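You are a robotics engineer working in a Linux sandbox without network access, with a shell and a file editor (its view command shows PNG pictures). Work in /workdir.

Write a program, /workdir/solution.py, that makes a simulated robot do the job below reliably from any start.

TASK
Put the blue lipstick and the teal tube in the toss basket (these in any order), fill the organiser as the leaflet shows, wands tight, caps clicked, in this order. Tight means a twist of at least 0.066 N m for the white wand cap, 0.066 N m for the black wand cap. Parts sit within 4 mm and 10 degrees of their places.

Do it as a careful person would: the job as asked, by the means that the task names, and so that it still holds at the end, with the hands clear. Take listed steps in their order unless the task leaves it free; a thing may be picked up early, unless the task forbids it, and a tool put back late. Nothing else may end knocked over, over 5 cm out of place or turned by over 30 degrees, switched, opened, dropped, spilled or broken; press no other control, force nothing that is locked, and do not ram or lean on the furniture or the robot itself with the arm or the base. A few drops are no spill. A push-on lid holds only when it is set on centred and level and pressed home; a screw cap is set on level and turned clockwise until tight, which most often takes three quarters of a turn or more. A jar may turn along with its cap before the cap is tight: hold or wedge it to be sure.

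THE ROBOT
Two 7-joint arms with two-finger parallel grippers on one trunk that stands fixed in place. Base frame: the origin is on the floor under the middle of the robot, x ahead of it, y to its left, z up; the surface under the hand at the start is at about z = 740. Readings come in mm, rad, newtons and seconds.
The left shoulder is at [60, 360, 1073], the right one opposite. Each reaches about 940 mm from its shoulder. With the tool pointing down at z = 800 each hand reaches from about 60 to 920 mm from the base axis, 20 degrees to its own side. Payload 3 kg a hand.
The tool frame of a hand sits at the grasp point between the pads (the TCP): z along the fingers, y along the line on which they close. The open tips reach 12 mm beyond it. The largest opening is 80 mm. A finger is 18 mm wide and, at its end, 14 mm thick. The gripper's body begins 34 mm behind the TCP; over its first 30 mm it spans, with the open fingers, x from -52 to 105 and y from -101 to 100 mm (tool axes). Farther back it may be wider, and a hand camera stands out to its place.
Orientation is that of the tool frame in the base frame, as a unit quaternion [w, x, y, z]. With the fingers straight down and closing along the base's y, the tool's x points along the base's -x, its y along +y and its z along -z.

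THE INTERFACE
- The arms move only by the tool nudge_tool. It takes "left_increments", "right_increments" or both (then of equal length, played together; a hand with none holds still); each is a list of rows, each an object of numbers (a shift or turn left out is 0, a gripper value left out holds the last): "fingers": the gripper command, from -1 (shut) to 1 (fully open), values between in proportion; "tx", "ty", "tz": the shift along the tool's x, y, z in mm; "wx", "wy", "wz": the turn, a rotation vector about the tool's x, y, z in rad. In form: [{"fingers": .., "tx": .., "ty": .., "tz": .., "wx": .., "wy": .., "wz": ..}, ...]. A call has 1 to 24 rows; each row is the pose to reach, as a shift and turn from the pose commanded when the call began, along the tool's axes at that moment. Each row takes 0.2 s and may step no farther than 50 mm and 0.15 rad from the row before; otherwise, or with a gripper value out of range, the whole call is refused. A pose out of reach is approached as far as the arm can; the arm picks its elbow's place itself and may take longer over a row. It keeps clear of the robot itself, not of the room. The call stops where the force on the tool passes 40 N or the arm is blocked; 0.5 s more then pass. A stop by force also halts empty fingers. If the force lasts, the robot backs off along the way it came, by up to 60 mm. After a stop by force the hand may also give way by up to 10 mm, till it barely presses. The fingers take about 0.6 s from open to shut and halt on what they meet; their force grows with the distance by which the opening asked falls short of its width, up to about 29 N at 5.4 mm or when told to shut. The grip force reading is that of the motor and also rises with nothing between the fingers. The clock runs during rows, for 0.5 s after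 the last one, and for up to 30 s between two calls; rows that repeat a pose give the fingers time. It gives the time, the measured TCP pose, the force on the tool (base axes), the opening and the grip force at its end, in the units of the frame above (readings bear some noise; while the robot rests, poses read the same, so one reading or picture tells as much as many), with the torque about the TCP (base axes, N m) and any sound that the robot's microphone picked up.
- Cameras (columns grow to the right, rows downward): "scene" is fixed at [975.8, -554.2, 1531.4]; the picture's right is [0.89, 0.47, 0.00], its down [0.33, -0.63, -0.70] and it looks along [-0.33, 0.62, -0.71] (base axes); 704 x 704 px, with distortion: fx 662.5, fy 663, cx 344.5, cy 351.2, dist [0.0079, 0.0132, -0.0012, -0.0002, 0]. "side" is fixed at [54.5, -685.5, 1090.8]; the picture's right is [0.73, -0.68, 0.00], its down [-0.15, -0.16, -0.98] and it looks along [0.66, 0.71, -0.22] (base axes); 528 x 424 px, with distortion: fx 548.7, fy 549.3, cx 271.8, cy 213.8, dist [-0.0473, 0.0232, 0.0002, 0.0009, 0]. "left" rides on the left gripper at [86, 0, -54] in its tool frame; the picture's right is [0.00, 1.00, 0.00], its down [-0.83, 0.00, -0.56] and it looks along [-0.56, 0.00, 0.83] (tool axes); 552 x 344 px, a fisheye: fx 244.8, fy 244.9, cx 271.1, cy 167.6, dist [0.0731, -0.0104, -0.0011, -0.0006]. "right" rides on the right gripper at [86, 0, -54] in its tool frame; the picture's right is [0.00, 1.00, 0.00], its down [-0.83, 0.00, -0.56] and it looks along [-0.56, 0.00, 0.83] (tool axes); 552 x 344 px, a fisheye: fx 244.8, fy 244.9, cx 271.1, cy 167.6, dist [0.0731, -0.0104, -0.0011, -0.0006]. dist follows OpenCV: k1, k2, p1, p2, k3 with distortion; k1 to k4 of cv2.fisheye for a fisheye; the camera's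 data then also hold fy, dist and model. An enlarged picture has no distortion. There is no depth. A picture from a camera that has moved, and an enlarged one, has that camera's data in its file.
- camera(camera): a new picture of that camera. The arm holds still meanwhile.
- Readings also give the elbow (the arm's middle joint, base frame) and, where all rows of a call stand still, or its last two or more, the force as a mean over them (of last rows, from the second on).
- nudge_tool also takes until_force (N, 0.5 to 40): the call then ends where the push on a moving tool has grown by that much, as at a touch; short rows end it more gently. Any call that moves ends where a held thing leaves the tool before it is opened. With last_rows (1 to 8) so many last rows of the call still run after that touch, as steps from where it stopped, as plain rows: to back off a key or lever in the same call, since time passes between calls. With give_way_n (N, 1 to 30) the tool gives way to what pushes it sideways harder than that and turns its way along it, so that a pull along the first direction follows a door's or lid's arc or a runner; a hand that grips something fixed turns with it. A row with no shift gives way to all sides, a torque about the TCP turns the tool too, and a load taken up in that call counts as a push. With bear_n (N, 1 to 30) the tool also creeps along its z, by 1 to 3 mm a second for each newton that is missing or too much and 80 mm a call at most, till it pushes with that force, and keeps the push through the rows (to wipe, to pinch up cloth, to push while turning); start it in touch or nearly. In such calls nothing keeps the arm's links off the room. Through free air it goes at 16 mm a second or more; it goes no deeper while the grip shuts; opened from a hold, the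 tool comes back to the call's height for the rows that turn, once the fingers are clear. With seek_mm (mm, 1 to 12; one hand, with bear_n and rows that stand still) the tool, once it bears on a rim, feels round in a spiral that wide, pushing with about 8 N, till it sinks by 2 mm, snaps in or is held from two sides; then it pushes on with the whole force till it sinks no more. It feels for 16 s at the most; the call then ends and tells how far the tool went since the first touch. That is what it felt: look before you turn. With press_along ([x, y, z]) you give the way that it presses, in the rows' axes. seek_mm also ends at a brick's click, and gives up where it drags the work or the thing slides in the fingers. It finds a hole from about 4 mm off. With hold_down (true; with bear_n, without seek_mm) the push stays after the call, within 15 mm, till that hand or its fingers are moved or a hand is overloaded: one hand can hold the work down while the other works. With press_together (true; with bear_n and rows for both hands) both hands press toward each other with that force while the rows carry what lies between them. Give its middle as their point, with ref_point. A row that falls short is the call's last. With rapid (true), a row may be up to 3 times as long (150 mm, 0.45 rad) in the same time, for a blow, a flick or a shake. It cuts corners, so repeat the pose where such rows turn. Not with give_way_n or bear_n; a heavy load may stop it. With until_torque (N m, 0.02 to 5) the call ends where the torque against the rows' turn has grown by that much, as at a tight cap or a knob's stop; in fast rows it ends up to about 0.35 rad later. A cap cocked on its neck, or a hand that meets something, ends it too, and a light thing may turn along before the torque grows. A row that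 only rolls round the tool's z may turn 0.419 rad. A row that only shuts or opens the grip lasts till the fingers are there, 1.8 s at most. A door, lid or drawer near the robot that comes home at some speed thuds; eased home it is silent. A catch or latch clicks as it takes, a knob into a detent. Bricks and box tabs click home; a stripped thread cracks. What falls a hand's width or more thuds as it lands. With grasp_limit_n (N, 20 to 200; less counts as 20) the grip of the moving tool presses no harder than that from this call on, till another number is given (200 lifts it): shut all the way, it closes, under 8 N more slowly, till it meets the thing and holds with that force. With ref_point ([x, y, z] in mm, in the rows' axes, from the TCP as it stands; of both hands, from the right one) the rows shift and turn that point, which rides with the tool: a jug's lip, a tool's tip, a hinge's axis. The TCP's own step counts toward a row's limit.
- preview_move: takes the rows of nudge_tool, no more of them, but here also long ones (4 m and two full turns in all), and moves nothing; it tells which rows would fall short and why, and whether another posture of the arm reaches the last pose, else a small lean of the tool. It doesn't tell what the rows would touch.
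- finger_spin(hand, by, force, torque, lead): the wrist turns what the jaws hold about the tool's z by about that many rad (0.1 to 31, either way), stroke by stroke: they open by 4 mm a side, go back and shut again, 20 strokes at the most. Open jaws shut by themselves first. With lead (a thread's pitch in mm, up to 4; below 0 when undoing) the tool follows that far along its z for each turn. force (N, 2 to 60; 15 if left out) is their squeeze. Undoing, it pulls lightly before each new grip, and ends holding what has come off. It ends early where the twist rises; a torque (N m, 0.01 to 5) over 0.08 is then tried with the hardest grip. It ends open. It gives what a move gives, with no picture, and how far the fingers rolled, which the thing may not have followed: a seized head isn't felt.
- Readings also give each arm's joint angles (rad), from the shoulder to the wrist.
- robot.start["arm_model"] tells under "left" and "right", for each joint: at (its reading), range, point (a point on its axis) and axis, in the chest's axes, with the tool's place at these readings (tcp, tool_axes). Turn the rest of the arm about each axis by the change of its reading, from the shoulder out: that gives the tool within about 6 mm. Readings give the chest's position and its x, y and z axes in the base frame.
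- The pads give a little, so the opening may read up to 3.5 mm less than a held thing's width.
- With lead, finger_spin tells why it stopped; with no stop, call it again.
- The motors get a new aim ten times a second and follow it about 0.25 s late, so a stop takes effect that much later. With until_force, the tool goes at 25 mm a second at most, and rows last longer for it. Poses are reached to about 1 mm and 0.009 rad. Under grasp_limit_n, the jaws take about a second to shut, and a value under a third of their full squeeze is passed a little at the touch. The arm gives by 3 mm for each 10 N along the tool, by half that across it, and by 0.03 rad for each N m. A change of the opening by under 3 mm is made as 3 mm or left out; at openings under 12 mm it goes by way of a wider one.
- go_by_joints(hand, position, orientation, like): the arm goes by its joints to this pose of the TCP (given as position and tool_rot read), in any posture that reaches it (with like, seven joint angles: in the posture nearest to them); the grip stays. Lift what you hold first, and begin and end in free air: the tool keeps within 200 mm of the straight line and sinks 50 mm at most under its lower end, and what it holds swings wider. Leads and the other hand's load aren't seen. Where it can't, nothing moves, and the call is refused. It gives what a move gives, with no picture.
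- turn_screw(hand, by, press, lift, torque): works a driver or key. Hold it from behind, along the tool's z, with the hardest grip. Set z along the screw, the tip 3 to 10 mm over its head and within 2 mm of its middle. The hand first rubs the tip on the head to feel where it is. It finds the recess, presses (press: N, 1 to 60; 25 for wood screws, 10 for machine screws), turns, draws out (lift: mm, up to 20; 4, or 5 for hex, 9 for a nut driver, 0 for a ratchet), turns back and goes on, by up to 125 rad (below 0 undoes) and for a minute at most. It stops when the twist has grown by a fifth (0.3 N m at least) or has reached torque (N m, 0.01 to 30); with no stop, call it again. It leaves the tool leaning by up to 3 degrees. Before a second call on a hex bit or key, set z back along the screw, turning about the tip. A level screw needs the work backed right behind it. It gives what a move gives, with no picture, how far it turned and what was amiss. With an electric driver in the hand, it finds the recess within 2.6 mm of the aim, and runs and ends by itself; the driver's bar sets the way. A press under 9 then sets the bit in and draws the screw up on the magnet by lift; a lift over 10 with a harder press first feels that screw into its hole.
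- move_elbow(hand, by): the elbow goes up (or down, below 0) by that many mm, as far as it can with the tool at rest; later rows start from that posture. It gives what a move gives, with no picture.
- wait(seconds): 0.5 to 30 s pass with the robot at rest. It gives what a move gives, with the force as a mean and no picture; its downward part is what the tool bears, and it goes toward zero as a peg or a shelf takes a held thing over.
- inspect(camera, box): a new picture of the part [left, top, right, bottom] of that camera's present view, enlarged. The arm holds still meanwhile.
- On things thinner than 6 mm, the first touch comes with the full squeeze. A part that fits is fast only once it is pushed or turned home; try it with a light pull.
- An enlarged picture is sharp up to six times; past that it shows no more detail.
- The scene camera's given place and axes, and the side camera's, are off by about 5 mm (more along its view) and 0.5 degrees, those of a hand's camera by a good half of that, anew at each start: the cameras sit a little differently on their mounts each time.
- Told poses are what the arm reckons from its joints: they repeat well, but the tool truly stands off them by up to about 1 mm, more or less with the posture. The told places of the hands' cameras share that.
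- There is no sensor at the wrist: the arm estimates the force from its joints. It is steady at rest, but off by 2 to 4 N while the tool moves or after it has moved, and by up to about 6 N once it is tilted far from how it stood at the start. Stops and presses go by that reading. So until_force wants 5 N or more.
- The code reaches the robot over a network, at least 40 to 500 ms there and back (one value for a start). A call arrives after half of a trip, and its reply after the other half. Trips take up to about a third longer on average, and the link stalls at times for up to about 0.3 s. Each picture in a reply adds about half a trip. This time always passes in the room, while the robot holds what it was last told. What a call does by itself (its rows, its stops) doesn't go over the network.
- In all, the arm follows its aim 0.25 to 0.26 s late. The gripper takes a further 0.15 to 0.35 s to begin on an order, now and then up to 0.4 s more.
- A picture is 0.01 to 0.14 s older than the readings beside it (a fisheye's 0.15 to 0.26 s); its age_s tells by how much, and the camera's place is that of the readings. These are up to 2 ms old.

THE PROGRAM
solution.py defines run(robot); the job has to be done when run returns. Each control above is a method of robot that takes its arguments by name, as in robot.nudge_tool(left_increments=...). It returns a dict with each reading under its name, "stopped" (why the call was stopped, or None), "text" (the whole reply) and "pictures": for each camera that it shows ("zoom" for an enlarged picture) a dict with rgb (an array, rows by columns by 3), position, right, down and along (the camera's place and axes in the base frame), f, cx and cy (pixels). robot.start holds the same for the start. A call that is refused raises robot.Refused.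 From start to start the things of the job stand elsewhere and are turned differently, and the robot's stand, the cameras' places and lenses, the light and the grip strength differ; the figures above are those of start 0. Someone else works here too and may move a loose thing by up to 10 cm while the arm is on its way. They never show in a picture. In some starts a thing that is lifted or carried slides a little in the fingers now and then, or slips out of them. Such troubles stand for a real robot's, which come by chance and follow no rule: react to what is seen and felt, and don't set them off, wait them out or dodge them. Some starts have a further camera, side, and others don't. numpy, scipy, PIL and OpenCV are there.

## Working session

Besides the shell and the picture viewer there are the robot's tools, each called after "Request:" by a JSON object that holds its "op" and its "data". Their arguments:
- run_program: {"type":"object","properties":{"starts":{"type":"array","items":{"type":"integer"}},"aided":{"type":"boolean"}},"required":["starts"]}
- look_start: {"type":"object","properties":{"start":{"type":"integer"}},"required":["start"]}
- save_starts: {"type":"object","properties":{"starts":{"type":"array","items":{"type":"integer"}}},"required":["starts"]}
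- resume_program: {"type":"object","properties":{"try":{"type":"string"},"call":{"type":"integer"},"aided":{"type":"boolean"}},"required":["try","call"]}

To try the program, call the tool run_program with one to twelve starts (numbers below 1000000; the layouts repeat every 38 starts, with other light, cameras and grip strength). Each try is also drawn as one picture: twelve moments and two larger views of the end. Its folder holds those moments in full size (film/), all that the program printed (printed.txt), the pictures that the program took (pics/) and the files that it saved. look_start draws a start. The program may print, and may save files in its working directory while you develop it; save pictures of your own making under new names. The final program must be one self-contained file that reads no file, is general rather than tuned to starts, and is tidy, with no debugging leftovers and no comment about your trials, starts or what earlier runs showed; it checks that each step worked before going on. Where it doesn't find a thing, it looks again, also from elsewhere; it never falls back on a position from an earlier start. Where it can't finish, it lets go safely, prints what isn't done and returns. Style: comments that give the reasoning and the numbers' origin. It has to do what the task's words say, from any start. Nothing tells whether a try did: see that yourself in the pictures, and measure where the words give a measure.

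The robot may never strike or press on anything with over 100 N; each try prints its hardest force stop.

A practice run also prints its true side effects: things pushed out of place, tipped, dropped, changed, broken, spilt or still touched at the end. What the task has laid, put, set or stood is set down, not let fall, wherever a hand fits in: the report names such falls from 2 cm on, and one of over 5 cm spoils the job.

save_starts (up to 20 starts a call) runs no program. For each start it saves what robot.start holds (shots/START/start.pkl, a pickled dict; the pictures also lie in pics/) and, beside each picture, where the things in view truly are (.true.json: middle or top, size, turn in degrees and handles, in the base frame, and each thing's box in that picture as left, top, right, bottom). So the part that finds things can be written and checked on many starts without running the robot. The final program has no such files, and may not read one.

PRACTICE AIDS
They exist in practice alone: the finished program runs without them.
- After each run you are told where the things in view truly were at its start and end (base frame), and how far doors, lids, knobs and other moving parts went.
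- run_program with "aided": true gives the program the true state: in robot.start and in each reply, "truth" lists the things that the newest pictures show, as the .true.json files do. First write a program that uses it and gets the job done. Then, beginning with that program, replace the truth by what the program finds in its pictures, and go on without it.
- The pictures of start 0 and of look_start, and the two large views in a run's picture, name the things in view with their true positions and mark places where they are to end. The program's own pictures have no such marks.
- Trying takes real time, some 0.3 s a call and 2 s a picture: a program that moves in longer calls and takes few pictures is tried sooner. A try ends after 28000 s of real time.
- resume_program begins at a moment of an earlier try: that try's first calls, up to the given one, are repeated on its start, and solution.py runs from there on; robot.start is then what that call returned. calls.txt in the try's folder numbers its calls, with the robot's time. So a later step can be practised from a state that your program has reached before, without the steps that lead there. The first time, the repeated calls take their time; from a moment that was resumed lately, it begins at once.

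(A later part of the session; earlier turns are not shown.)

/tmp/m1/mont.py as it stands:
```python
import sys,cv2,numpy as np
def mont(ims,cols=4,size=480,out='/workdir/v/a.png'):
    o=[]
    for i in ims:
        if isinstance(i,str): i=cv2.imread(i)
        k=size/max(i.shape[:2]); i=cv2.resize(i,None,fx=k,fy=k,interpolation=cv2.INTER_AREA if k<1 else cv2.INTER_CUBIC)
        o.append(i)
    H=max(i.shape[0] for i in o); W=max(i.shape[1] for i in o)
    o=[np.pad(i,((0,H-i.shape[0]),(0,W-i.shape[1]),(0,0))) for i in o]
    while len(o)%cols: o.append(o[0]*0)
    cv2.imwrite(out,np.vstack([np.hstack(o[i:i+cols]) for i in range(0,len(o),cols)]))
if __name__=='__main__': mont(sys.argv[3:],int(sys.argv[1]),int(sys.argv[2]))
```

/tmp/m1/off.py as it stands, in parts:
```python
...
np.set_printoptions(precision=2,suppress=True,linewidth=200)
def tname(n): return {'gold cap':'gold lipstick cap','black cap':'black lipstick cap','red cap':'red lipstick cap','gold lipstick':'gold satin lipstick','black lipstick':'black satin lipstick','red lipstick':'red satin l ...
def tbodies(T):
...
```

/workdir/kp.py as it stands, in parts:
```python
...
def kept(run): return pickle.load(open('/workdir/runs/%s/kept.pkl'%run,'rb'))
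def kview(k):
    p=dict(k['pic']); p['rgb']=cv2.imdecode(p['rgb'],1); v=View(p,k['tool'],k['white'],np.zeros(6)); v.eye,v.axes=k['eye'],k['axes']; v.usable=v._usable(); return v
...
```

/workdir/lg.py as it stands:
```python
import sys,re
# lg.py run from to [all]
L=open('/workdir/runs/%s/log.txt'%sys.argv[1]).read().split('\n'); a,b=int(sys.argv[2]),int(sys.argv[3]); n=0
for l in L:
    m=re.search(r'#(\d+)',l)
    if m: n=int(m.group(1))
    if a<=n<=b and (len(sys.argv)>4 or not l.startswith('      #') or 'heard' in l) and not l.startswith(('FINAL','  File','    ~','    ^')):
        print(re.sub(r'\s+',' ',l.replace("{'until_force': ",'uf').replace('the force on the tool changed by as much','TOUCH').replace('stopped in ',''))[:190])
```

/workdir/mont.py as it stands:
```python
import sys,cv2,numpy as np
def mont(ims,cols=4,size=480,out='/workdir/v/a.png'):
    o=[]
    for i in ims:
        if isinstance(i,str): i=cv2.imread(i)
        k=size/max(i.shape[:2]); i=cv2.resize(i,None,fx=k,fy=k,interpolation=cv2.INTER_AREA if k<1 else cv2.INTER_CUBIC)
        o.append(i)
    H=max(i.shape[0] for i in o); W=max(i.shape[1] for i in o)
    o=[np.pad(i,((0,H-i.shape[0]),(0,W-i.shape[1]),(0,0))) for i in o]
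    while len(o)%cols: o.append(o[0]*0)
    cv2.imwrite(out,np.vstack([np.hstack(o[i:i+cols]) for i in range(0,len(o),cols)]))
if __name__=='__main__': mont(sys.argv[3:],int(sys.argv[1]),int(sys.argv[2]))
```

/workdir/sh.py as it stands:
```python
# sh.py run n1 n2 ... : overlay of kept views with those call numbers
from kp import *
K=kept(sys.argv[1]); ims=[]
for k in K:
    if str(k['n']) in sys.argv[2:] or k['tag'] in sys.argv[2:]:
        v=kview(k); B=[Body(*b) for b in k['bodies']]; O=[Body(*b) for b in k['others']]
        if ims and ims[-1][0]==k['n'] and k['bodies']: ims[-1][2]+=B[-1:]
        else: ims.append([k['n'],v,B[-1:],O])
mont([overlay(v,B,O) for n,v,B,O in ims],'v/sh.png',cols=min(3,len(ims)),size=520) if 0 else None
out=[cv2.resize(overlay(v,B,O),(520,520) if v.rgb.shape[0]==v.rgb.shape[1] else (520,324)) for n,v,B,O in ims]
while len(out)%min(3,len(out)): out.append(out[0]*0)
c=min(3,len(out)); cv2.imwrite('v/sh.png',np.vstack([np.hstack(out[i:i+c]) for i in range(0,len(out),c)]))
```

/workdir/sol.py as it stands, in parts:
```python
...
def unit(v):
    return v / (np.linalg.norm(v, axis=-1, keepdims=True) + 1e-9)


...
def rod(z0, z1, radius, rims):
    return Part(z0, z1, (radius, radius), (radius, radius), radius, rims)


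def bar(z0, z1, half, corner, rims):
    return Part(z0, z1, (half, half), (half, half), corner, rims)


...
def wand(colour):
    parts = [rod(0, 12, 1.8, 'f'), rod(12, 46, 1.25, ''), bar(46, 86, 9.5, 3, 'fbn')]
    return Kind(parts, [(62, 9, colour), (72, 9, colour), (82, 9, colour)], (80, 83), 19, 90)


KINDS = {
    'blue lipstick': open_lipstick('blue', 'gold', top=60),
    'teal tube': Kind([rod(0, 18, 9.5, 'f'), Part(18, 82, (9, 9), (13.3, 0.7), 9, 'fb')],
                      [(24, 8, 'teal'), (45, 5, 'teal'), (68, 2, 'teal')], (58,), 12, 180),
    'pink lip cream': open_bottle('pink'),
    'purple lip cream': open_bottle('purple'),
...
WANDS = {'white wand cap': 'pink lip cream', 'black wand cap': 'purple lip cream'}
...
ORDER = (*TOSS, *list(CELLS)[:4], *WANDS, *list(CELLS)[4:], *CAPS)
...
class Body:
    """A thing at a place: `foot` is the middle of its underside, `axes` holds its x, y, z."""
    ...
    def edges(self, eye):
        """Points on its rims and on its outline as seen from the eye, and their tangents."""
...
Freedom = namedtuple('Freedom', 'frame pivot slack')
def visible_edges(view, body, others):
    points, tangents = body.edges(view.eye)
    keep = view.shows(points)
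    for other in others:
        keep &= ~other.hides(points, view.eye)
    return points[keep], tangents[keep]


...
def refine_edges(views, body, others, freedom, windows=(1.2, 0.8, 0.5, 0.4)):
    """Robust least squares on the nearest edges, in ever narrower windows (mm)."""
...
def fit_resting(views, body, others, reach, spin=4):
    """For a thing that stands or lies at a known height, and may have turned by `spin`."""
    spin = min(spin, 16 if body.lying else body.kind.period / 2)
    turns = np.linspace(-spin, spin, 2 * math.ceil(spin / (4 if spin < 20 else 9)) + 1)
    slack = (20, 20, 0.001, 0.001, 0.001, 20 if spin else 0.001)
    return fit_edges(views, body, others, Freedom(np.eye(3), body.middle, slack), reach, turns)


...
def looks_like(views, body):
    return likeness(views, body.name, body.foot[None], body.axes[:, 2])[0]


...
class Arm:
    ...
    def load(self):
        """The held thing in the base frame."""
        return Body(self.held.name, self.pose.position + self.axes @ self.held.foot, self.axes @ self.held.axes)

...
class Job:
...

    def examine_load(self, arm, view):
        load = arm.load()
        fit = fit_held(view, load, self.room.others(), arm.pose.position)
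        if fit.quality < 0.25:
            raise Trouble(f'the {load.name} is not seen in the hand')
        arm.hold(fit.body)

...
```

View /workdir/v/sh.png

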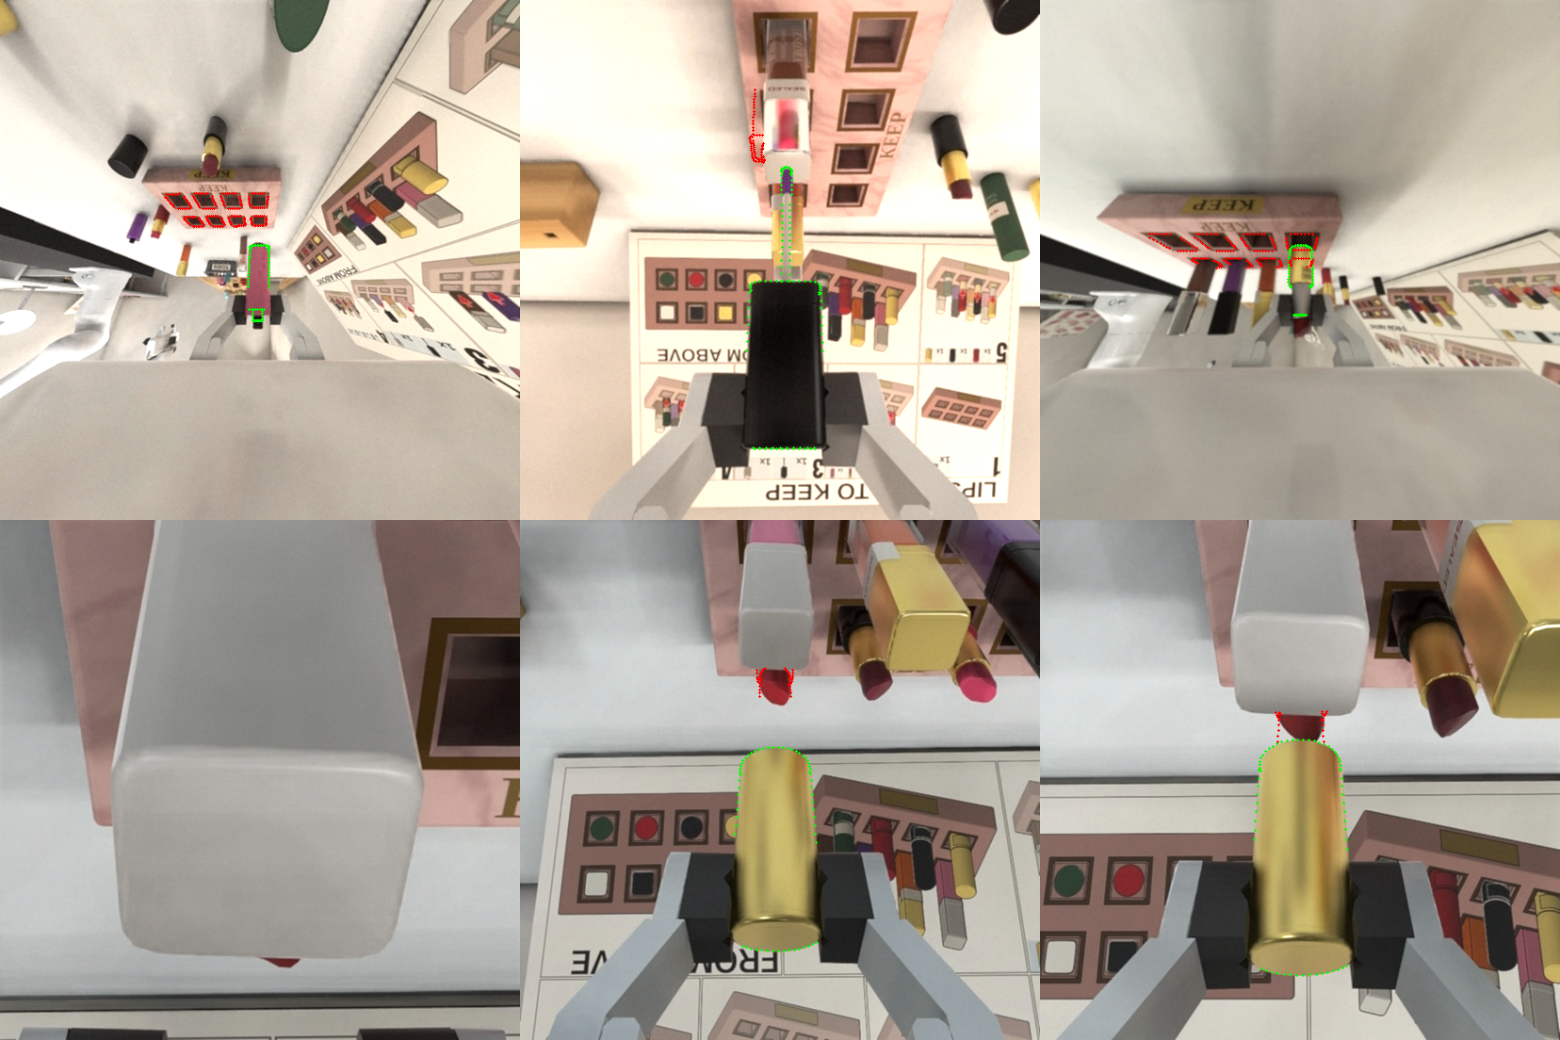

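```bash
cd /workdir && cat kp.py; cat > t31.py <<'EOF'
from kp import *
from off import tname
import glob
rows=[]
for run in sorted(glob.glob('runs/02[02]_start*/kept.pkl')):
    run=run.split('/')[1]; K=kept(run); load={}
    for k in K:
        if k['tag']=='examine_load': load={k['n']:[Body(*k['bodies'][-1])]}
        if k['tag']!='examine': continue
        old,new=Body(*k['bodies'][0]),Body(*k['bodies'][-1]); t=k['T'].get(tname(old.name))
        if not t or 'centre' not in t: continue
        v=kview(k); O=[Body(*b) for b in k['others'] if b[0]!=old.name]+load.get(k['n'],[])
        O=[o for o in O if np.linalg.norm(o.foot-old.foot)<200]
        n=len(visible_edges(v,old,O)[0]); N=len(old.edges(v.eye)[0])
        e=np.linalg.norm((new.middle-t['centre'])[:2])
        rows.append((run,k['n'],old.name,n,n/N,e,old.foot[2]>745,k['n'] in load,looks_like([v],new) if old.kind.bands else 0))
pickle.dump(rows,open('/tmp/rows.pkl','wb'))
for grp,f in(('aim',lambda r:r[7] and r[2]!='organiser'),('org',lambda r:r[7] and r[2]=='organiser'),('placed',lambda r:r[6] and not r[7]),('table',lambda r:not r[6] and not r[7])):
    print(grp)
    for lo in np.arange(0,1,.1):
        E=[r[5] for r in rows if f(r) and lo<=r[4]<lo+.1+1e-6*(lo>.85)]
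        if E: print('  %.1f n=%3d med %.1f p90 %.1f max %.1f'%(lo,len(E),np.median(E),np.percentile(E,90),max(E)))
print([ (r[0],r[1],r[2],round(r[4],2),round(r[5],1)) for r in rows if r[5]>2.8 and r[4]>.3])
for n in ORDER:
    L=[r[8] for r in rows if r[2]==n and not r[6] and not r[7]]
    if L: print(n,np.percentile(L,[0,5,25,50]).round(2))
EOF
OMP_NUM_THREADS=1 python t31.py; tail -4 o1.txt | cut -c1-250
```

```text
from sol import *
import pickle,sys,time,glob
from mont import mont
np.set_printoptions(precision=1,suppress=True,linewidth=200)
TN={'gold cap':'gold lipstick cap','black cap':'black lipstick cap','red cap':'red lipstick cap','gold lipstick':'gold satin lipstick','black lipstick':'black satin lipstick','red lipstick':'red satin lipstick','green lipstick':'green satin lipstick','organiser':'marble organiser','basket':'toss basket'}
def kept(run): return pickle.load(open('/workdir/runs/%s/kept.pkl'%run,'rb'))
def kview(k):
    p=dict(k['pic']); p['rgb']=cv2.imdecode(p['rgb'],1); v=View(p,k['tool'],k['white'],np.zeros(6)); v.eye,v.axes=k['eye'],k['axes']; v.usable=v._usable(); return v
def tcentre(k,name):
    t=k['T'].get(TN.get(name,name)); return None if not t else np.array(t.get('centre') or t['top'])
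def overlay(v,bodies,others=(),gain=1.3):
    im=cv2.convertScaleAbs(v.picture['rgb'][...,::-1].copy(),alpha=gain)
    for b,c in zip(bodies,((0,255,0),(0,0,255),(255,0,0),(0,255,255))):
        for p in v.project(visible_edges(v,b,[o for o in others if o.name!=b.name])[0]): cv2.circle(im,(int(p[0]),int(p[1])),1,c,-1)
    return im
aim
  0.0 n= 12 med 9.0 p90 11.6 max 11.9
  0.1 n=  3 med 3.5 p90 4.3 max 4.5
  0.2 n=  2 med 2.9 p90 3.3 max 3.4
  0.3 n=  1 med 2.5 p90 2.5 max 2.5
  0.4 n=  2 med 1.6 p90 2.1 max 2.2
  0.5 n=  4 med 1.5 p90 1.5 max 1.5
  0.6 n= 70 med 1.0 p90 1.8 max 3.9
  0.7 n= 15 med 0.6 p90 1.6 max 1.8
  0.8 n= 22 med 0.9 p90 1.7 max 1.8
org
  0.3 n=  1 med 1.1 p90 1.1 max 1.1
  0.4 n=  6 med 0.9 p90 1.2 max 1.4
  0.5 n= 26 med 1.1 p90 1.5 max 2.2
  0.6 n= 31 med 1.0 p90 1.6 max 2.4
  0.7 n= 64 med 0.9 p90 1.8 max 2.3
  0.8 n= 40 med 1.0 p90 1.7 max 2.4
  0.9 n= 45 med 0.9 p90 1.6 max 2.3
placed
  0.0 n=  9 med 4.6 p90 6.3 max 6.5
  0.3 n=  1 med 1.2 p90 1.2 max 1.2
  0.4 n=  8 med 1.1 p90 1.8 max 2.3
  0.5 n= 23 med 1.1 p90 2.3 max 4.6
  0.6 n=168 med 1.2 p90 2.2 max 4.5
  0.7 n= 24 med 1.3 p90 1.9 max 2.2
  0.8 n= 46 med 1.0 p90 2.3 max 2.8
  0.9 n= 23 med 0.9 p90 1.7 max 2.4
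table
  0.1 n=  1 med 5.4 p90 5.4 max 5.4
  0.5 n=  1 med 1.1 p90 1.1 max 1.1
  0.6 n=  1 med 1.1 p90 1.1 max 1.1
  0.7 n=  4 med 1.2 p90 1.4 max 1.5
  0.8 n=  3 med 1.1 p90 1.9 max 2.1
  0.9 n=391 med 1.1 p90 1.8 max 5.5
[('020_start2', 285, 'purple lip cream', 1.0, np.float64(3.2)), ('020_start2', 308, 'purple lip cream', 0.81, np.float64(2.8)), ('020_start2', 373, 'white wand cap', 0.55, np.float64(4.6)), ('020_start2', 378, 'white wand cap', 0.69, np.float64(4.5)), ('020_start2', 404, 'white wand cap', 0.6, np.float64(4.1)), ('020_start2', 664, 'black lipstick', 0.68, np.float64(2.9)), ('020_start2', 726, 'green lipstick', 0.64, np.float64(3.0)), ('022_start16', 148, 'pink lip cream', 1.0, np.float64(5.5)), ('022_start16', 347, 'white wand cap', 0.63, np.float64(4.3)), ('022_start16', 355, 'pink lip cream', 0.63, np.float64(3.9)), ('022_start23', 337, 'white wand cap', 0.6, np.float64(3.4)), ('022_start28', 229, 'purple lip cream', 1.0, np.float64(3.2)), ('022_start28', 253, 'purple lip cream', 0.83, np.float64(2.8)), ('022_start7', 317, 'white wand cap', 0.66, np.float64(3.0))]
blue lipstick [0.34 0.44 0.51 0.56]
teal tube [0.32 0.43 0.53 0.64]
pink lip cream [0.23 0.28 0.58 0.66]
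orange lip cream [0.12 0.28 0.46 0.6 ]
purple lip cream [-0.    0.16  0.28  0.39]
brown lip cream [0.   0.04 0.25 0.33]
gold lipstick [0.4  0.42 0.57 0.66]
black lipstick [0.14 0.17 0.45 0.54]
red lipstick [0.35 0.52 0.59 0.63]
green lipstick [0.14 0.23 0.48 0.62]
gold cap [0.47 0.56 0.68 0.74]
black cap [0.27 0.39 0.59 0.68]
red cap [0.39 0.51 0.59 0.63]
32 15/15 721 calls 31s  [] extra ['teal tube'] [] []
33 15/15 730 calls 50s  [] extra ['purple lip cream'] ['purple lip cream>None r15:6.2'] []
34 15/15 743 calls 82s  [] extra ['teal tube', 'purple lip cream'] ['purple lip cream>None r25:8.0'] []
35 15/15 781 calls 53s  [] extra [] [] []
```

```bash
cd /workdir && python sh.py 020_start2 373 378 285; cp v/sh.png v/s1.png;  python sh.py 022_start16 148 347 355; python - <<'EOF'
import cv2,numpy as np
a,c=[cv2.imread('/workdir/v/'+n) for n in('s1.png','sh.png')]
cv2.imwrite('/workdir/v/sh.png',np.vstack([a,c]))
EOF
python lg.py 022_start16 300 400 | cut -c1-150
```

```text
 #303 examine purple lip cream q 0.75 shift [-0.4 0.2 0. ] err [ 0. -0.3 0. ] dyaw 0 ttilt 0 like 0.00
== #303 t=616 brown lip cream
 #308 examine brown lip cream q 0.74 shift [0.9 0.9 0. ] err [ 1.7 -0.6 0. ] dyaw -0 ttilt 0 like 0.26
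 grip brown lip cream left [793.7 32.4 830. ] yaw -4 tilt 10 cost 1.2
 #312 examine brown lip cream q 0.67 shift [-0.3 0.6 0. ] err [1.4 0.1 0. ] dyaw 0 ttilt 0 like 0.51
 gripped True 18.4
 put to organiser [708.6 126.1 750. ]
 #320 examine_load brown lip cream q 0.80 shift [-1.3 -0.3 0.4] err [0.9 0.6 0.6] dyaw -0 ttilt 0 like 0.16
 #320 examine organiser q 0.89 shift [0.7 0.1 0. ] err [ 0.7 -0.5 0. ] dyaw 0 ttilt 0 
 #323 examine_load brown lip cream q 0.74 shift [0.1 0.2 0.2] err [1.1 0.7 0.8] dyaw -0 ttilt 1 like 0.14
 #323 examine organiser q 0.85 shift [0.2 0.3 0. ] err [ 1. -0.2 0. ] dyaw 0 ttilt 0 
 lower (0, 0) above 0.8 tip off [0.1 0.5] yaw 3 tilt 10 err [0.6 0.2 0.8] dyaw -0 ttilt 1
 #336 examine brown lip cream q 0.77 shift [1.6 0. 0. ] err [2.1 0.2 0. ] dyaw -0 ttilt 0 like 0.03
== #336 t=665 white wand cap
 #340 examine white wand cap q 0.80 shift [ 1.5 1.3 -0. ] err [ 0.8 0.3 -0. ] dyaw 0 ttilt 0 like 0.88
 grip white wand cap left [843.5 -51.1 835. ] yaw -5 tilt 47 cost 4.9
 #347 examine white wand cap q 0.47 shift [ 3.3 -1.6 0. ] err [ 4.1 -1.2 -0. ] dyaw -3 ttilt 0 like 0.93
 gripped True 18.2
 put to pink lip cream [829.8 132.5 765.7]
 #355 examine_load white wand cap q 0.72 shift [0.8 0.4 0.4] err [ 1. -1.9 -0.3] dyaw -1 ttilt 0 like 0.74
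 #355 examine pink lip cream q 0.68 shift [-1.2 4.4 0. ] err [0.6 3.9 0. ] dyaw 0 ttilt 0 like 0.14
 #359 examine_load white wand cap q 0.70 shift [-0. -0.3 0.3] err [ 1. -2.1 -0.2] dyaw -1 ttilt 0 like 0.55
 #359 examine pink lip cream q 0.58 shift [ 0.6 -2.5 0. ] err [1.3 1.3 0. ] dyaw 0 ttilt 0 like 0.12
 ~~ #360 slid white wand cap [ 1.7 -1. 0.8] tilt 0 expected 0 foot z 825 held 13s
 lower (0, 0) above 49.3 tip off [-0.3 0.3] yaw -87 tilt 47 err [ 1. -2.2 -1. ] dyaw -1 ttilt 0
 lower (0.9, 0) above 49.2 tip off [ 0.4 -0.7] yaw -87 tilt 47 err [ 1.6 -2.2 -0.1] dyaw -1 ttilt 0
 lower (-0.9, 0) above 41.6 tip off [1. 2.5] yaw -87 tilt 47 err [ 1.2 -2.2 -0.7] dyaw -1 ttilt 0
 lower (0.45, 0.8) above 49.2 tip off [ 1.4 -0.4] yaw -87 tilt 47 err [ 1.6 -2.8 -0.1] dyaw -1 ttilt 0
 lower (-0.45, -0.8) above 48.9 tip off [-0. 0.5] yaw -87 tilt 47 err [ 1.2 -2. -0.4] dyaw -1 ttilt 0
 lower (0.45, -0.8) above 49.0 tip off [-0.1 -0.1] yaw -87 tilt 47 err [ 1.1 -2.5 -0.3] dyaw -1 ttilt 0
 lower (-0.45, 0.8) above 48.9 tip off [1.3 0.4] yaw -87 tilt 47 err [ 1.4 -3. -0.4] dyaw -1 ttilt 0
```

View /workdir/v/sh.png

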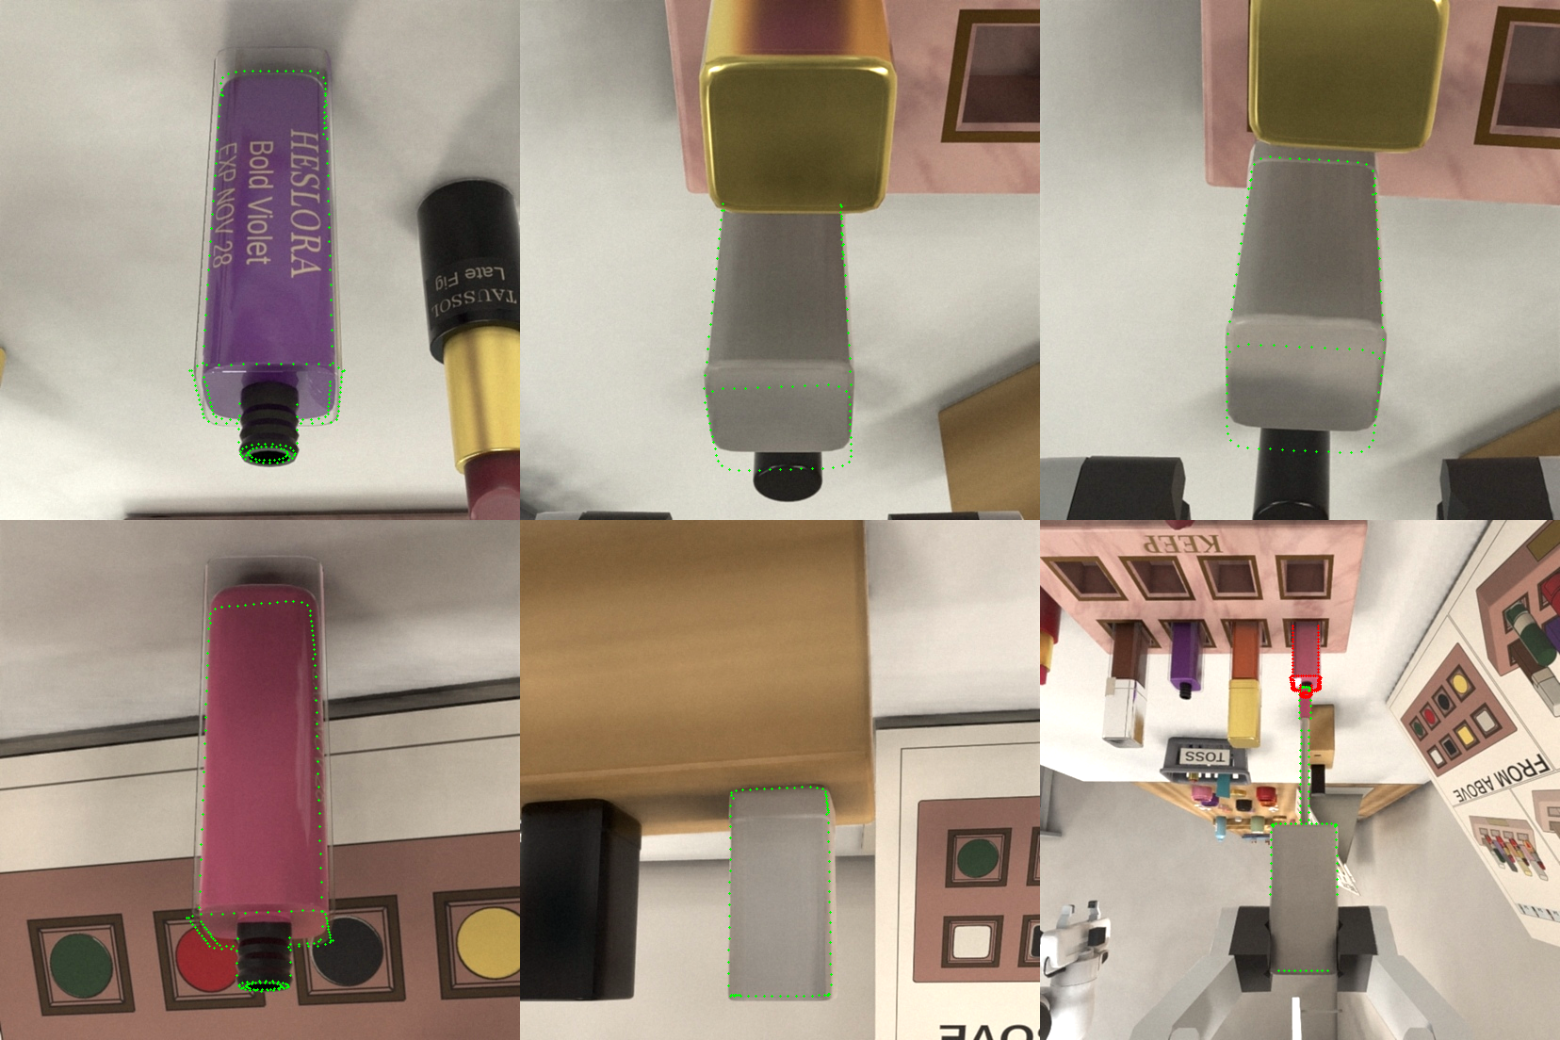

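```bash
cd /workdir && python lg.py 020_start2 335 440 | cut -c1-150;  python lg.py 022_start16 400 545 | cut -c1-150
```

```text
 lower (0, 0) above 1.2 tip off [0.1 0.6] yaw 56 tilt 10 err [-0.8 0.6 1.2] dyaw -0 ttilt 0
 #341 examine brown lip cream q 0.78 shift [0.3 0.8 0. ] err [-0.6 1.2 -0. ] dyaw -0 ttilt 0 like 0.30
== #341 t=731 white wand cap
 #345 examine white wand cap q 0.56 shift [ 2.6 2.4 -0. ] err [ 1.2 2. -0. ] dyaw 5 ttilt 0 like 0.80
 route to pink lip cream left [767.2 18. 832. ] yaw -77 tilt 10 cost 0.7
 #350 examine white wand cap q 0.81 shift [ 0.6 -0.3 -0. ] err [ 1.7 1.8 -0. ] dyaw -0 ttilt 0 like 0.86
 #358 examine_load white wand cap q 0.47 shift [0.4 0.1 0.1] err [0.8 1.4 0.2] dyaw -0 ttilt 0 like 0.75
 #358 examine pink lip cream q 0.63 shift [ 1.8 0.8 -0. ] err [ 1.5 1.6 -0. ] dyaw 10 ttilt 0 like -0.00
 #361 examine_load white wand cap q 0.67 shift [1.4 0.3 0. ] err [1.1 1.3 0.2] dyaw -0 ttilt 0 like 0.88
 #361 examine pink lip cream q 0.57 shift [-0.4 -0. -0. ] err [ 1.1 1.5 -0. ] dyaw 3 ttilt 0 like -0.00
 lower (0, 0) above -0.3 tip off [ 0.4 -0.3] yaw -34 tilt 9 err [1.5 1.7 0.4] dyaw 0 ttilt 1
 #373 examine white wand cap q 0.59 shift [ 2.1 -1.5 -0. ] err [4.6 0.6 0.7] dyaw 4 ttilt 0 like 0.49
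 stroke left [609.6 -6.4 849.7] yaw -30 tilt 0 cost 1.4 180
 #378 examine white wand cap q 0.58 shift [-0.1 -0.3 0. ] err [4.5 0.4 0.7] dyaw 0 ttilt 0 like 0.65
 ~~ #390 slid white wand cap [1.7 1.4 0.5] tilt 2 expected 0 foot z 765 held 15s
 stroke done False yaw -214 tip z 764.8
 !! #396 moved pink lip cream [607. -7. 784.] -> [606. -5. 783.] tilt 0 yaw -130.0
 !! #396 moved white wand cap [608. -8. 808.] -> [606. -5. 807.] tilt 0 yaw 147.0
 #399 examine white wand cap q 0.81 shift [-1.3 2.5 -0. ] err [0.4 0.4 0.5] dyaw 1 ttilt 0 like 0.82
 stroke left [606.4 -4.6 848.5] yaw -32 tilt 0 cost 1.5 180
 #404 examine white wand cap q 0.61 shift [ 3.7 -0.5 -0. ] err [ 4.1 -0. 0.5] dyaw 2 ttilt 0 like 0.60
 ~~ #414 slid white wand cap [2. 1.1 0.2] tilt 2 expected 0 foot z 764 held 11s
 ~~ #418 slid white wand cap [1.3 2.2 0.6] tilt 4 expected 0 foot z 764 held 21s
 stroke done False yaw -210 tip z 763.7
 !! #420 moved pink lip cream [608. -6. 784.] -> [606. -5. 783.] tilt 0 yaw -131.0
 !! #420 moved white wand cap [609. -7. 807.] -> [606. -5. 806.] tilt 0 yaw -29.0
 #423 examine white wand cap q 0.77 shift [-2.1 2.3 -0. ] err [1.1 1.4 0.3] dyaw 0 ttilt 0 like 0.84
 stroke left [607.1 -3.6 847.3] yaw -29 tilt 0 cost 1.6 180
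 #429 examine white wand cap q 0.59 shift [ 0.1 0.9 -0. ] err [1.3 2.3 0.3] dyaw 3 ttilt 0 like 0.51
 ~~ #440 slid white wand cap [1.6 1.1 0.7] tilt 0 expected 0 foot z 762 held 15s
 lower (1.8, 0) above -1.1 tip off [ 0.3 -1.9] yaw -87 tilt 47 err [ 1.5 -2.4 -0.4] dyaw 0 ttilt 0
 #406 examine white wand cap q 0.53 shift [-1.6 3.7 -0. ] err [0. 2.1 0.7] dyaw -6 ttilt 0 like 0.59
 grip white wand cap left [828. 136.1 849.7] yaw -3 tilt 20 cost 4.1
 #410 examine white wand cap q 0.73 shift [ 0.7 -1.4 -0. ] err [0.8 0.7 0.7] dyaw -1 ttilt 0 like 0.24
 gripped True 18.6
 stroke done False yaw -87 tip z 765.0
 #427 examine white wand cap q 0.72 shift [ 1. 0.3 -0. ] err [1.2 0.7 0.1] dyaw 1 ttilt 0 like 0.77
 grip white wand cap left [829.2 133.7 849.1] yaw 5 tilt 20 cost 3.6
 #431 examine white wand cap q 0.64 shift [-0.7 -0.3 0. ] err [0.5 0.5 0.1] dyaw -1 ttilt 0 like 0.25
 gripped True 18.6
 stroke done False yaw -86 tip z 764.1
 #446 examine white wand cap q 0.79 shift [ 0.7 -0.7 -0. ] err [1.2 0.3 0.5] dyaw -0 ttilt 0 like 0.82
 grip white wand cap left [829.2 133.3 848.5] yaw 4 tilt 10 cost 3.7
 #451 examine white wand cap q 0.63 shift [-0.6 0.2 -0. ] err [0.6 0.6 0.5] dyaw -0 ttilt 0 like 0.64
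 gripped True 18.6
 stroke done False yaw -87 tip z 763.4
 #465 examine white wand cap q 0.75 shift [-0. -0.9 -0. ] err [ 1. 0. -0.1] dyaw -0 ttilt 0 like 0.81
 grip white wand cap left [829. 133. 847.9] yaw 4 tilt 10 cost 3.8
 #469 examine white wand cap q 0.59 shift [-0.1 0.7 0. ] err [ 0.9 0.7 -0.1] dyaw -1 ttilt 0 like 0.64
 gripped True 18.6
 stroke done False yaw -87 tip z 763.4
 #484 examine white wand cap q 0.74 shift [-0. -0.2 -0. ] err [ 1. -0.2 0.3] dyaw 0 ttilt 0 like 0.79
 grip white wand cap left [829. 132.8 847.3] yaw 3 tilt 10 cost 3.9
 #488 examine white wand cap q 0.60 shift [-0.1 0.8 -0. ] err [0.9 0.7 0.3] dyaw -1 ttilt 0 like 0.50
 gripped True 18.6
 stroke done False yaw -88 tip z 762.6
 #503 examine white wand cap q 0.72 shift [ 0.4 -1. -0. ] err [ 1.2 -0.3 -0.3] dyaw 0 ttilt 0 like 0.76
 grip white wand cap left [829.2 132.7 846.7] yaw 3 tilt 10 cost 4.1
 #508 examine white wand cap q 0.56 shift [ 0.2 1.1 -0. ] err [ 1.4 0.8 -0.3] dyaw -1 ttilt 0 like 0.40
 gripped True 18.4
 stroke done False yaw -88 tip z 762.1
 #523 examine white wand cap q 0.72 shift [ 0.5 -0.5 -0. ] err [ 1.4 -0.4 0.1] dyaw 0 ttilt 0 like 0.79
 grip white wand cap left [829.4 132.6 846.1] yaw 3 tilt 10 cost 4.3
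 #527 examine white wand cap q 0.63 shift [ 0.7 1.2 -0. ] err [2.1 0.9 0.1] dyaw -1 ttilt 0 like 0.58
 gripped True 18.6
 stroke done True yaw 3 tip z 761.8
 #541 examine white wand cap q 0.63 shift [-1.4 0.9 -0. ] err [0.6 0.5 0.1] dyaw -1 ttilt 0 like 0.23
== #541 t=990 black wand cap
 #545 examine black wand cap q 0.73 shift [ 0.8 2.1 -0. ] like 0.84
 grip black wand cap right [853.8 -95.7 832. ] yaw 6 tilt 30 cost 2.1
```

```bash
cd /workdir && cat > t32.py <<'EOF'
from kp import *
import sol
from off import tname
rows=[]; part=int(sys.argv[1])
W2=lambda c:wand(c)._replace(parts=[rod(0, 12, 1.8, 'f'), rod(12, 46, 1.25, ''), bar(46, 50, 9.5, 3, 'f'), bar(50, 86, 9.5, 3, 'fbn')])
for run in sorted(glob.glob('runs/02[02]_start*/kept.pkl'))[part::2]:
    run=run.split('/')[1]; K=kept(run); load={}
    for k in K:
        if k['tag']=='examine_load': load={k['n']:[Body(*k['bodies'][-1])]}
        if k['tag']!='examine': continue
        old,new=Body(*k['bodies'][0]),Body(*k['bodies'][-1]); t=k['T'].get(tname(old.name))
        if not t or 'centre' not in t or old.name=='organiser': continue
        v=kview(k); O=[Body(*b) for b in k['others'] if b[0]!=old.name]+load.get(k['n'],[])
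        O=[o for o in O if np.linalg.norm(o.foot-old.foot)<200]
        share=len(visible_edges(v,old,O)[0])/len(old.edges(v.eye)[0])
        if share<.4: continue
        fr=Freedom(np.eye(3),old.middle,(20,20,.001,.001,.001,20))
        a=refine_edges([v],old,O,fr); b=refine_edges([v],new,O,fr,(.5,.4))
        r=dict(run=run,n=k['n'],name=old.name,t=np.array(t['centre']),eye=v.eye,old=old.middle,new=new.middle,stay=a.body.middle,qn=b.quality,qs=a.quality,placed=old.foot[2]>755 or (old.foot[2]>745 and old.name not in WANDS),aim=k['n'] in load)
        if old.name in WANDS:
            keep=KINDS[old.name]; KINDS[old.name]=W2(old.name.split()[0]); f=fit_resting([v],Body(old.name,old.foot,old.axes),O,4); KINDS[old.name]=keep; r['band']=f.body.middle; r['qb']=f.quality
        rows.append(r)
pickle.dump(rows,open('/tmp/rows%d.pkl'%part,'wb'))
EOF
export OMP_NUM_THREADS=1; python t32.py 0 & python t32.py 1; wait; cat > t33.py <<'EOF'
from kp import *
R=pickle.load(open('/tmp/rows0.pkl','rb'))+pickle.load(open('/tmp/rows1.pkl','rb'))
def st(tag,E): E=np.array(E); print('%-22s n=%d rms %.2f p90 %.1f >2.5: %d >3.5: %d'%(tag,len(E),np.sqrt((E**2).mean()),np.percentile(E,90),(E>2.5).sum(),(E>3.5).sum()))
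err=lambda r,p:np.linalg.norm((p-r['t'])[:2])
for bonus in(-1,0,.03,.06,.1,.15): st('bonus %s'%bonus,[err(r,r['stay'] if r['qs']+bonus>r['qn'] else r['new']) for r in R])
Wd=[r for r in R if 'band' in r]; st('wand',[err(r,r['new']) for r in Wd]); st('wand band',[err(r,r['band']) for r in Wd])
def along(r,p): return ((p-r['t'])[:2])@unit((r['t']-r['eye'])[:2])
el=lambda r:math.degrees(math.asin(unit(r['eye']-r['t'])[2]))
for lo,hi in((0,20),(20,30),(30,38),(38,45),(45,52),(52,90)):
    S=[r for r in R if lo<=el(r)<hi]
    print(lo,hi,len(S),' '.join('w%.1f:%.2f'%(w,np.sqrt(np.mean([along(r,r['old']+w*(r['new']-r['old']))**2 for r in S]))) for w in(0,.2,.4,.6,.8,1)),'bias %.2f'%np.mean([along(r,r['new']) for r in S]))
for n in ORDER:
    S=[r for r in R if r['name']==n]
    if S: print(n,len(S),' '.join('%d-%d: %.1f+-%.1f'%(lo,hi,np.mean(a),np.std(a)) for lo,hi in((0,35),(35,48),(48,90)) for a in [[along(r,r['new']) for r in S if lo<=el(r)<hi] or [0]]))
EOF
python t33.py
```

```text
bonus -1               n=798 rms 1.31 p90 1.8 >2.5: 21 >3.5: 6
bonus 0                n=798 rms 1.28 p90 1.8 >2.5: 18 >3.5: 4
bonus 0.03             n=798 rms 1.27 p90 1.8 >2.5: 19 >3.5: 2
bonus 0.06             n=798 rms 1.25 p90 1.8 >2.5: 16 >3.5: 2
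bonus 0.1              n=798 rms 1.25 p90 1.8 >2.5: 16 >3.5: 2
bonus 0.15             n=798 rms 1.25 p90 1.8 >2.5: 15 >3.5: 1
wand                   n=164 rms 1.50 p90 2.2 >2.5: 9 >3.5: 4
wand band              n=164 rms 1.46 p90 2.1 >2.5: 7 >3.5: 2
0 20 0 w0.0:nan w0.2:nan w0.4:nan w0.6:nan w0.8:nan w1.0:nan bias nan
20 30 26 w0.0:1.11 w0.2:1.14 w0.4:1.26 w0.6:1.45 w0.8:1.69 w1.0:1.95 bias 0.05
30 38 64 w0.0:1.39 w0.2:1.26 w0.4:1.19 w0.6:1.20 w0.8:1.28 w1.0:1.42 bias -0.21
38 45 71 w0.0:1.09 w0.2:0.98 w0.4:0.90 w0.6:0.86 w0.8:0.88 w1.0:0.94 bias 0.14
45 52 151 w0.0:1.13 w0.2:1.02 w0.4:0.93 w0.6:0.87 w0.8:0.85 w1.0:0.86 bias 0.15
52 90 486 w0.0:0.96 w0.2:0.89 w0.4:0.84 w0.6:0.82 w0.8:0.83 w1.0:0.87 bias 0.02
blue lipstick 34 0-35: 1.0+-0.0 35-48: 0.2+-0.6 48-90: 0.1+-0.6
teal tube 40 0-35: -0.8+-0.1 35-48: 1.1+-0.5 48-90: 0.6+-0.7
pink lip cream 73 0-35: 0.9+-2.6 35-48: -0.3+-1.1 48-90: -0.2+-0.6
orange lip cream 44 0-35: 0.0+-0.0 35-48: -0.3+-0.6 48-90: -0.0+-0.7
purple lip cream 75 0-35: -0.7+-1.7 35-48: 0.2+-0.7 48-90: -0.1+-0.7
brown lip cream 42 0-35: 0.0+-0.0 35-48: 0.3+-1.4 48-90: -0.1+-0.7
white wand cap 164 0-35: -0.9+-2.3 35-48: -0.2+-0.7 48-90: -0.0+-1.1
gold lipstick 77 0-35: -0.4+-0.6 35-48: -0.1+-0.7 48-90: 0.4+-0.7
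black lipstick 53 0-35: 0.3+-1.3 35-48: -0.2+-0.6 48-90: 0.2+-0.9
red lipstick 53 0-35: -0.2+-1.1 35-48: 0.6+-0.2 48-90: -0.1+-0.8
green lipstick 32 0-35: -0.7+-1.7 35-48: 0.6+-0.8 48-90: 0.4+-0.8
gold cap 48 0-35: -1.0+-1.1 35-48: -0.4+-0.9 48-90: -0.1+-1.0
black cap 33 0-35: -1.1+-0.0 35-48: -0.2+-0.6 48-90: 0.3+-0.5
red cap 30 0-35: 0.0+-0.0 35-48: 0.3+-0.9 48-90: 0.1+-0.8
numpy/_core/fromnumeric.py:3860: RuntimeWarning: Mean of empty slice.
  return _methods._mean(a, axis=axis, dtype=dtype,
numpy/_core/_methods.py:144: RuntimeWarning: invalid value encountered in scalar divide
  ret = ret.dtype.type(ret / rcount)
```

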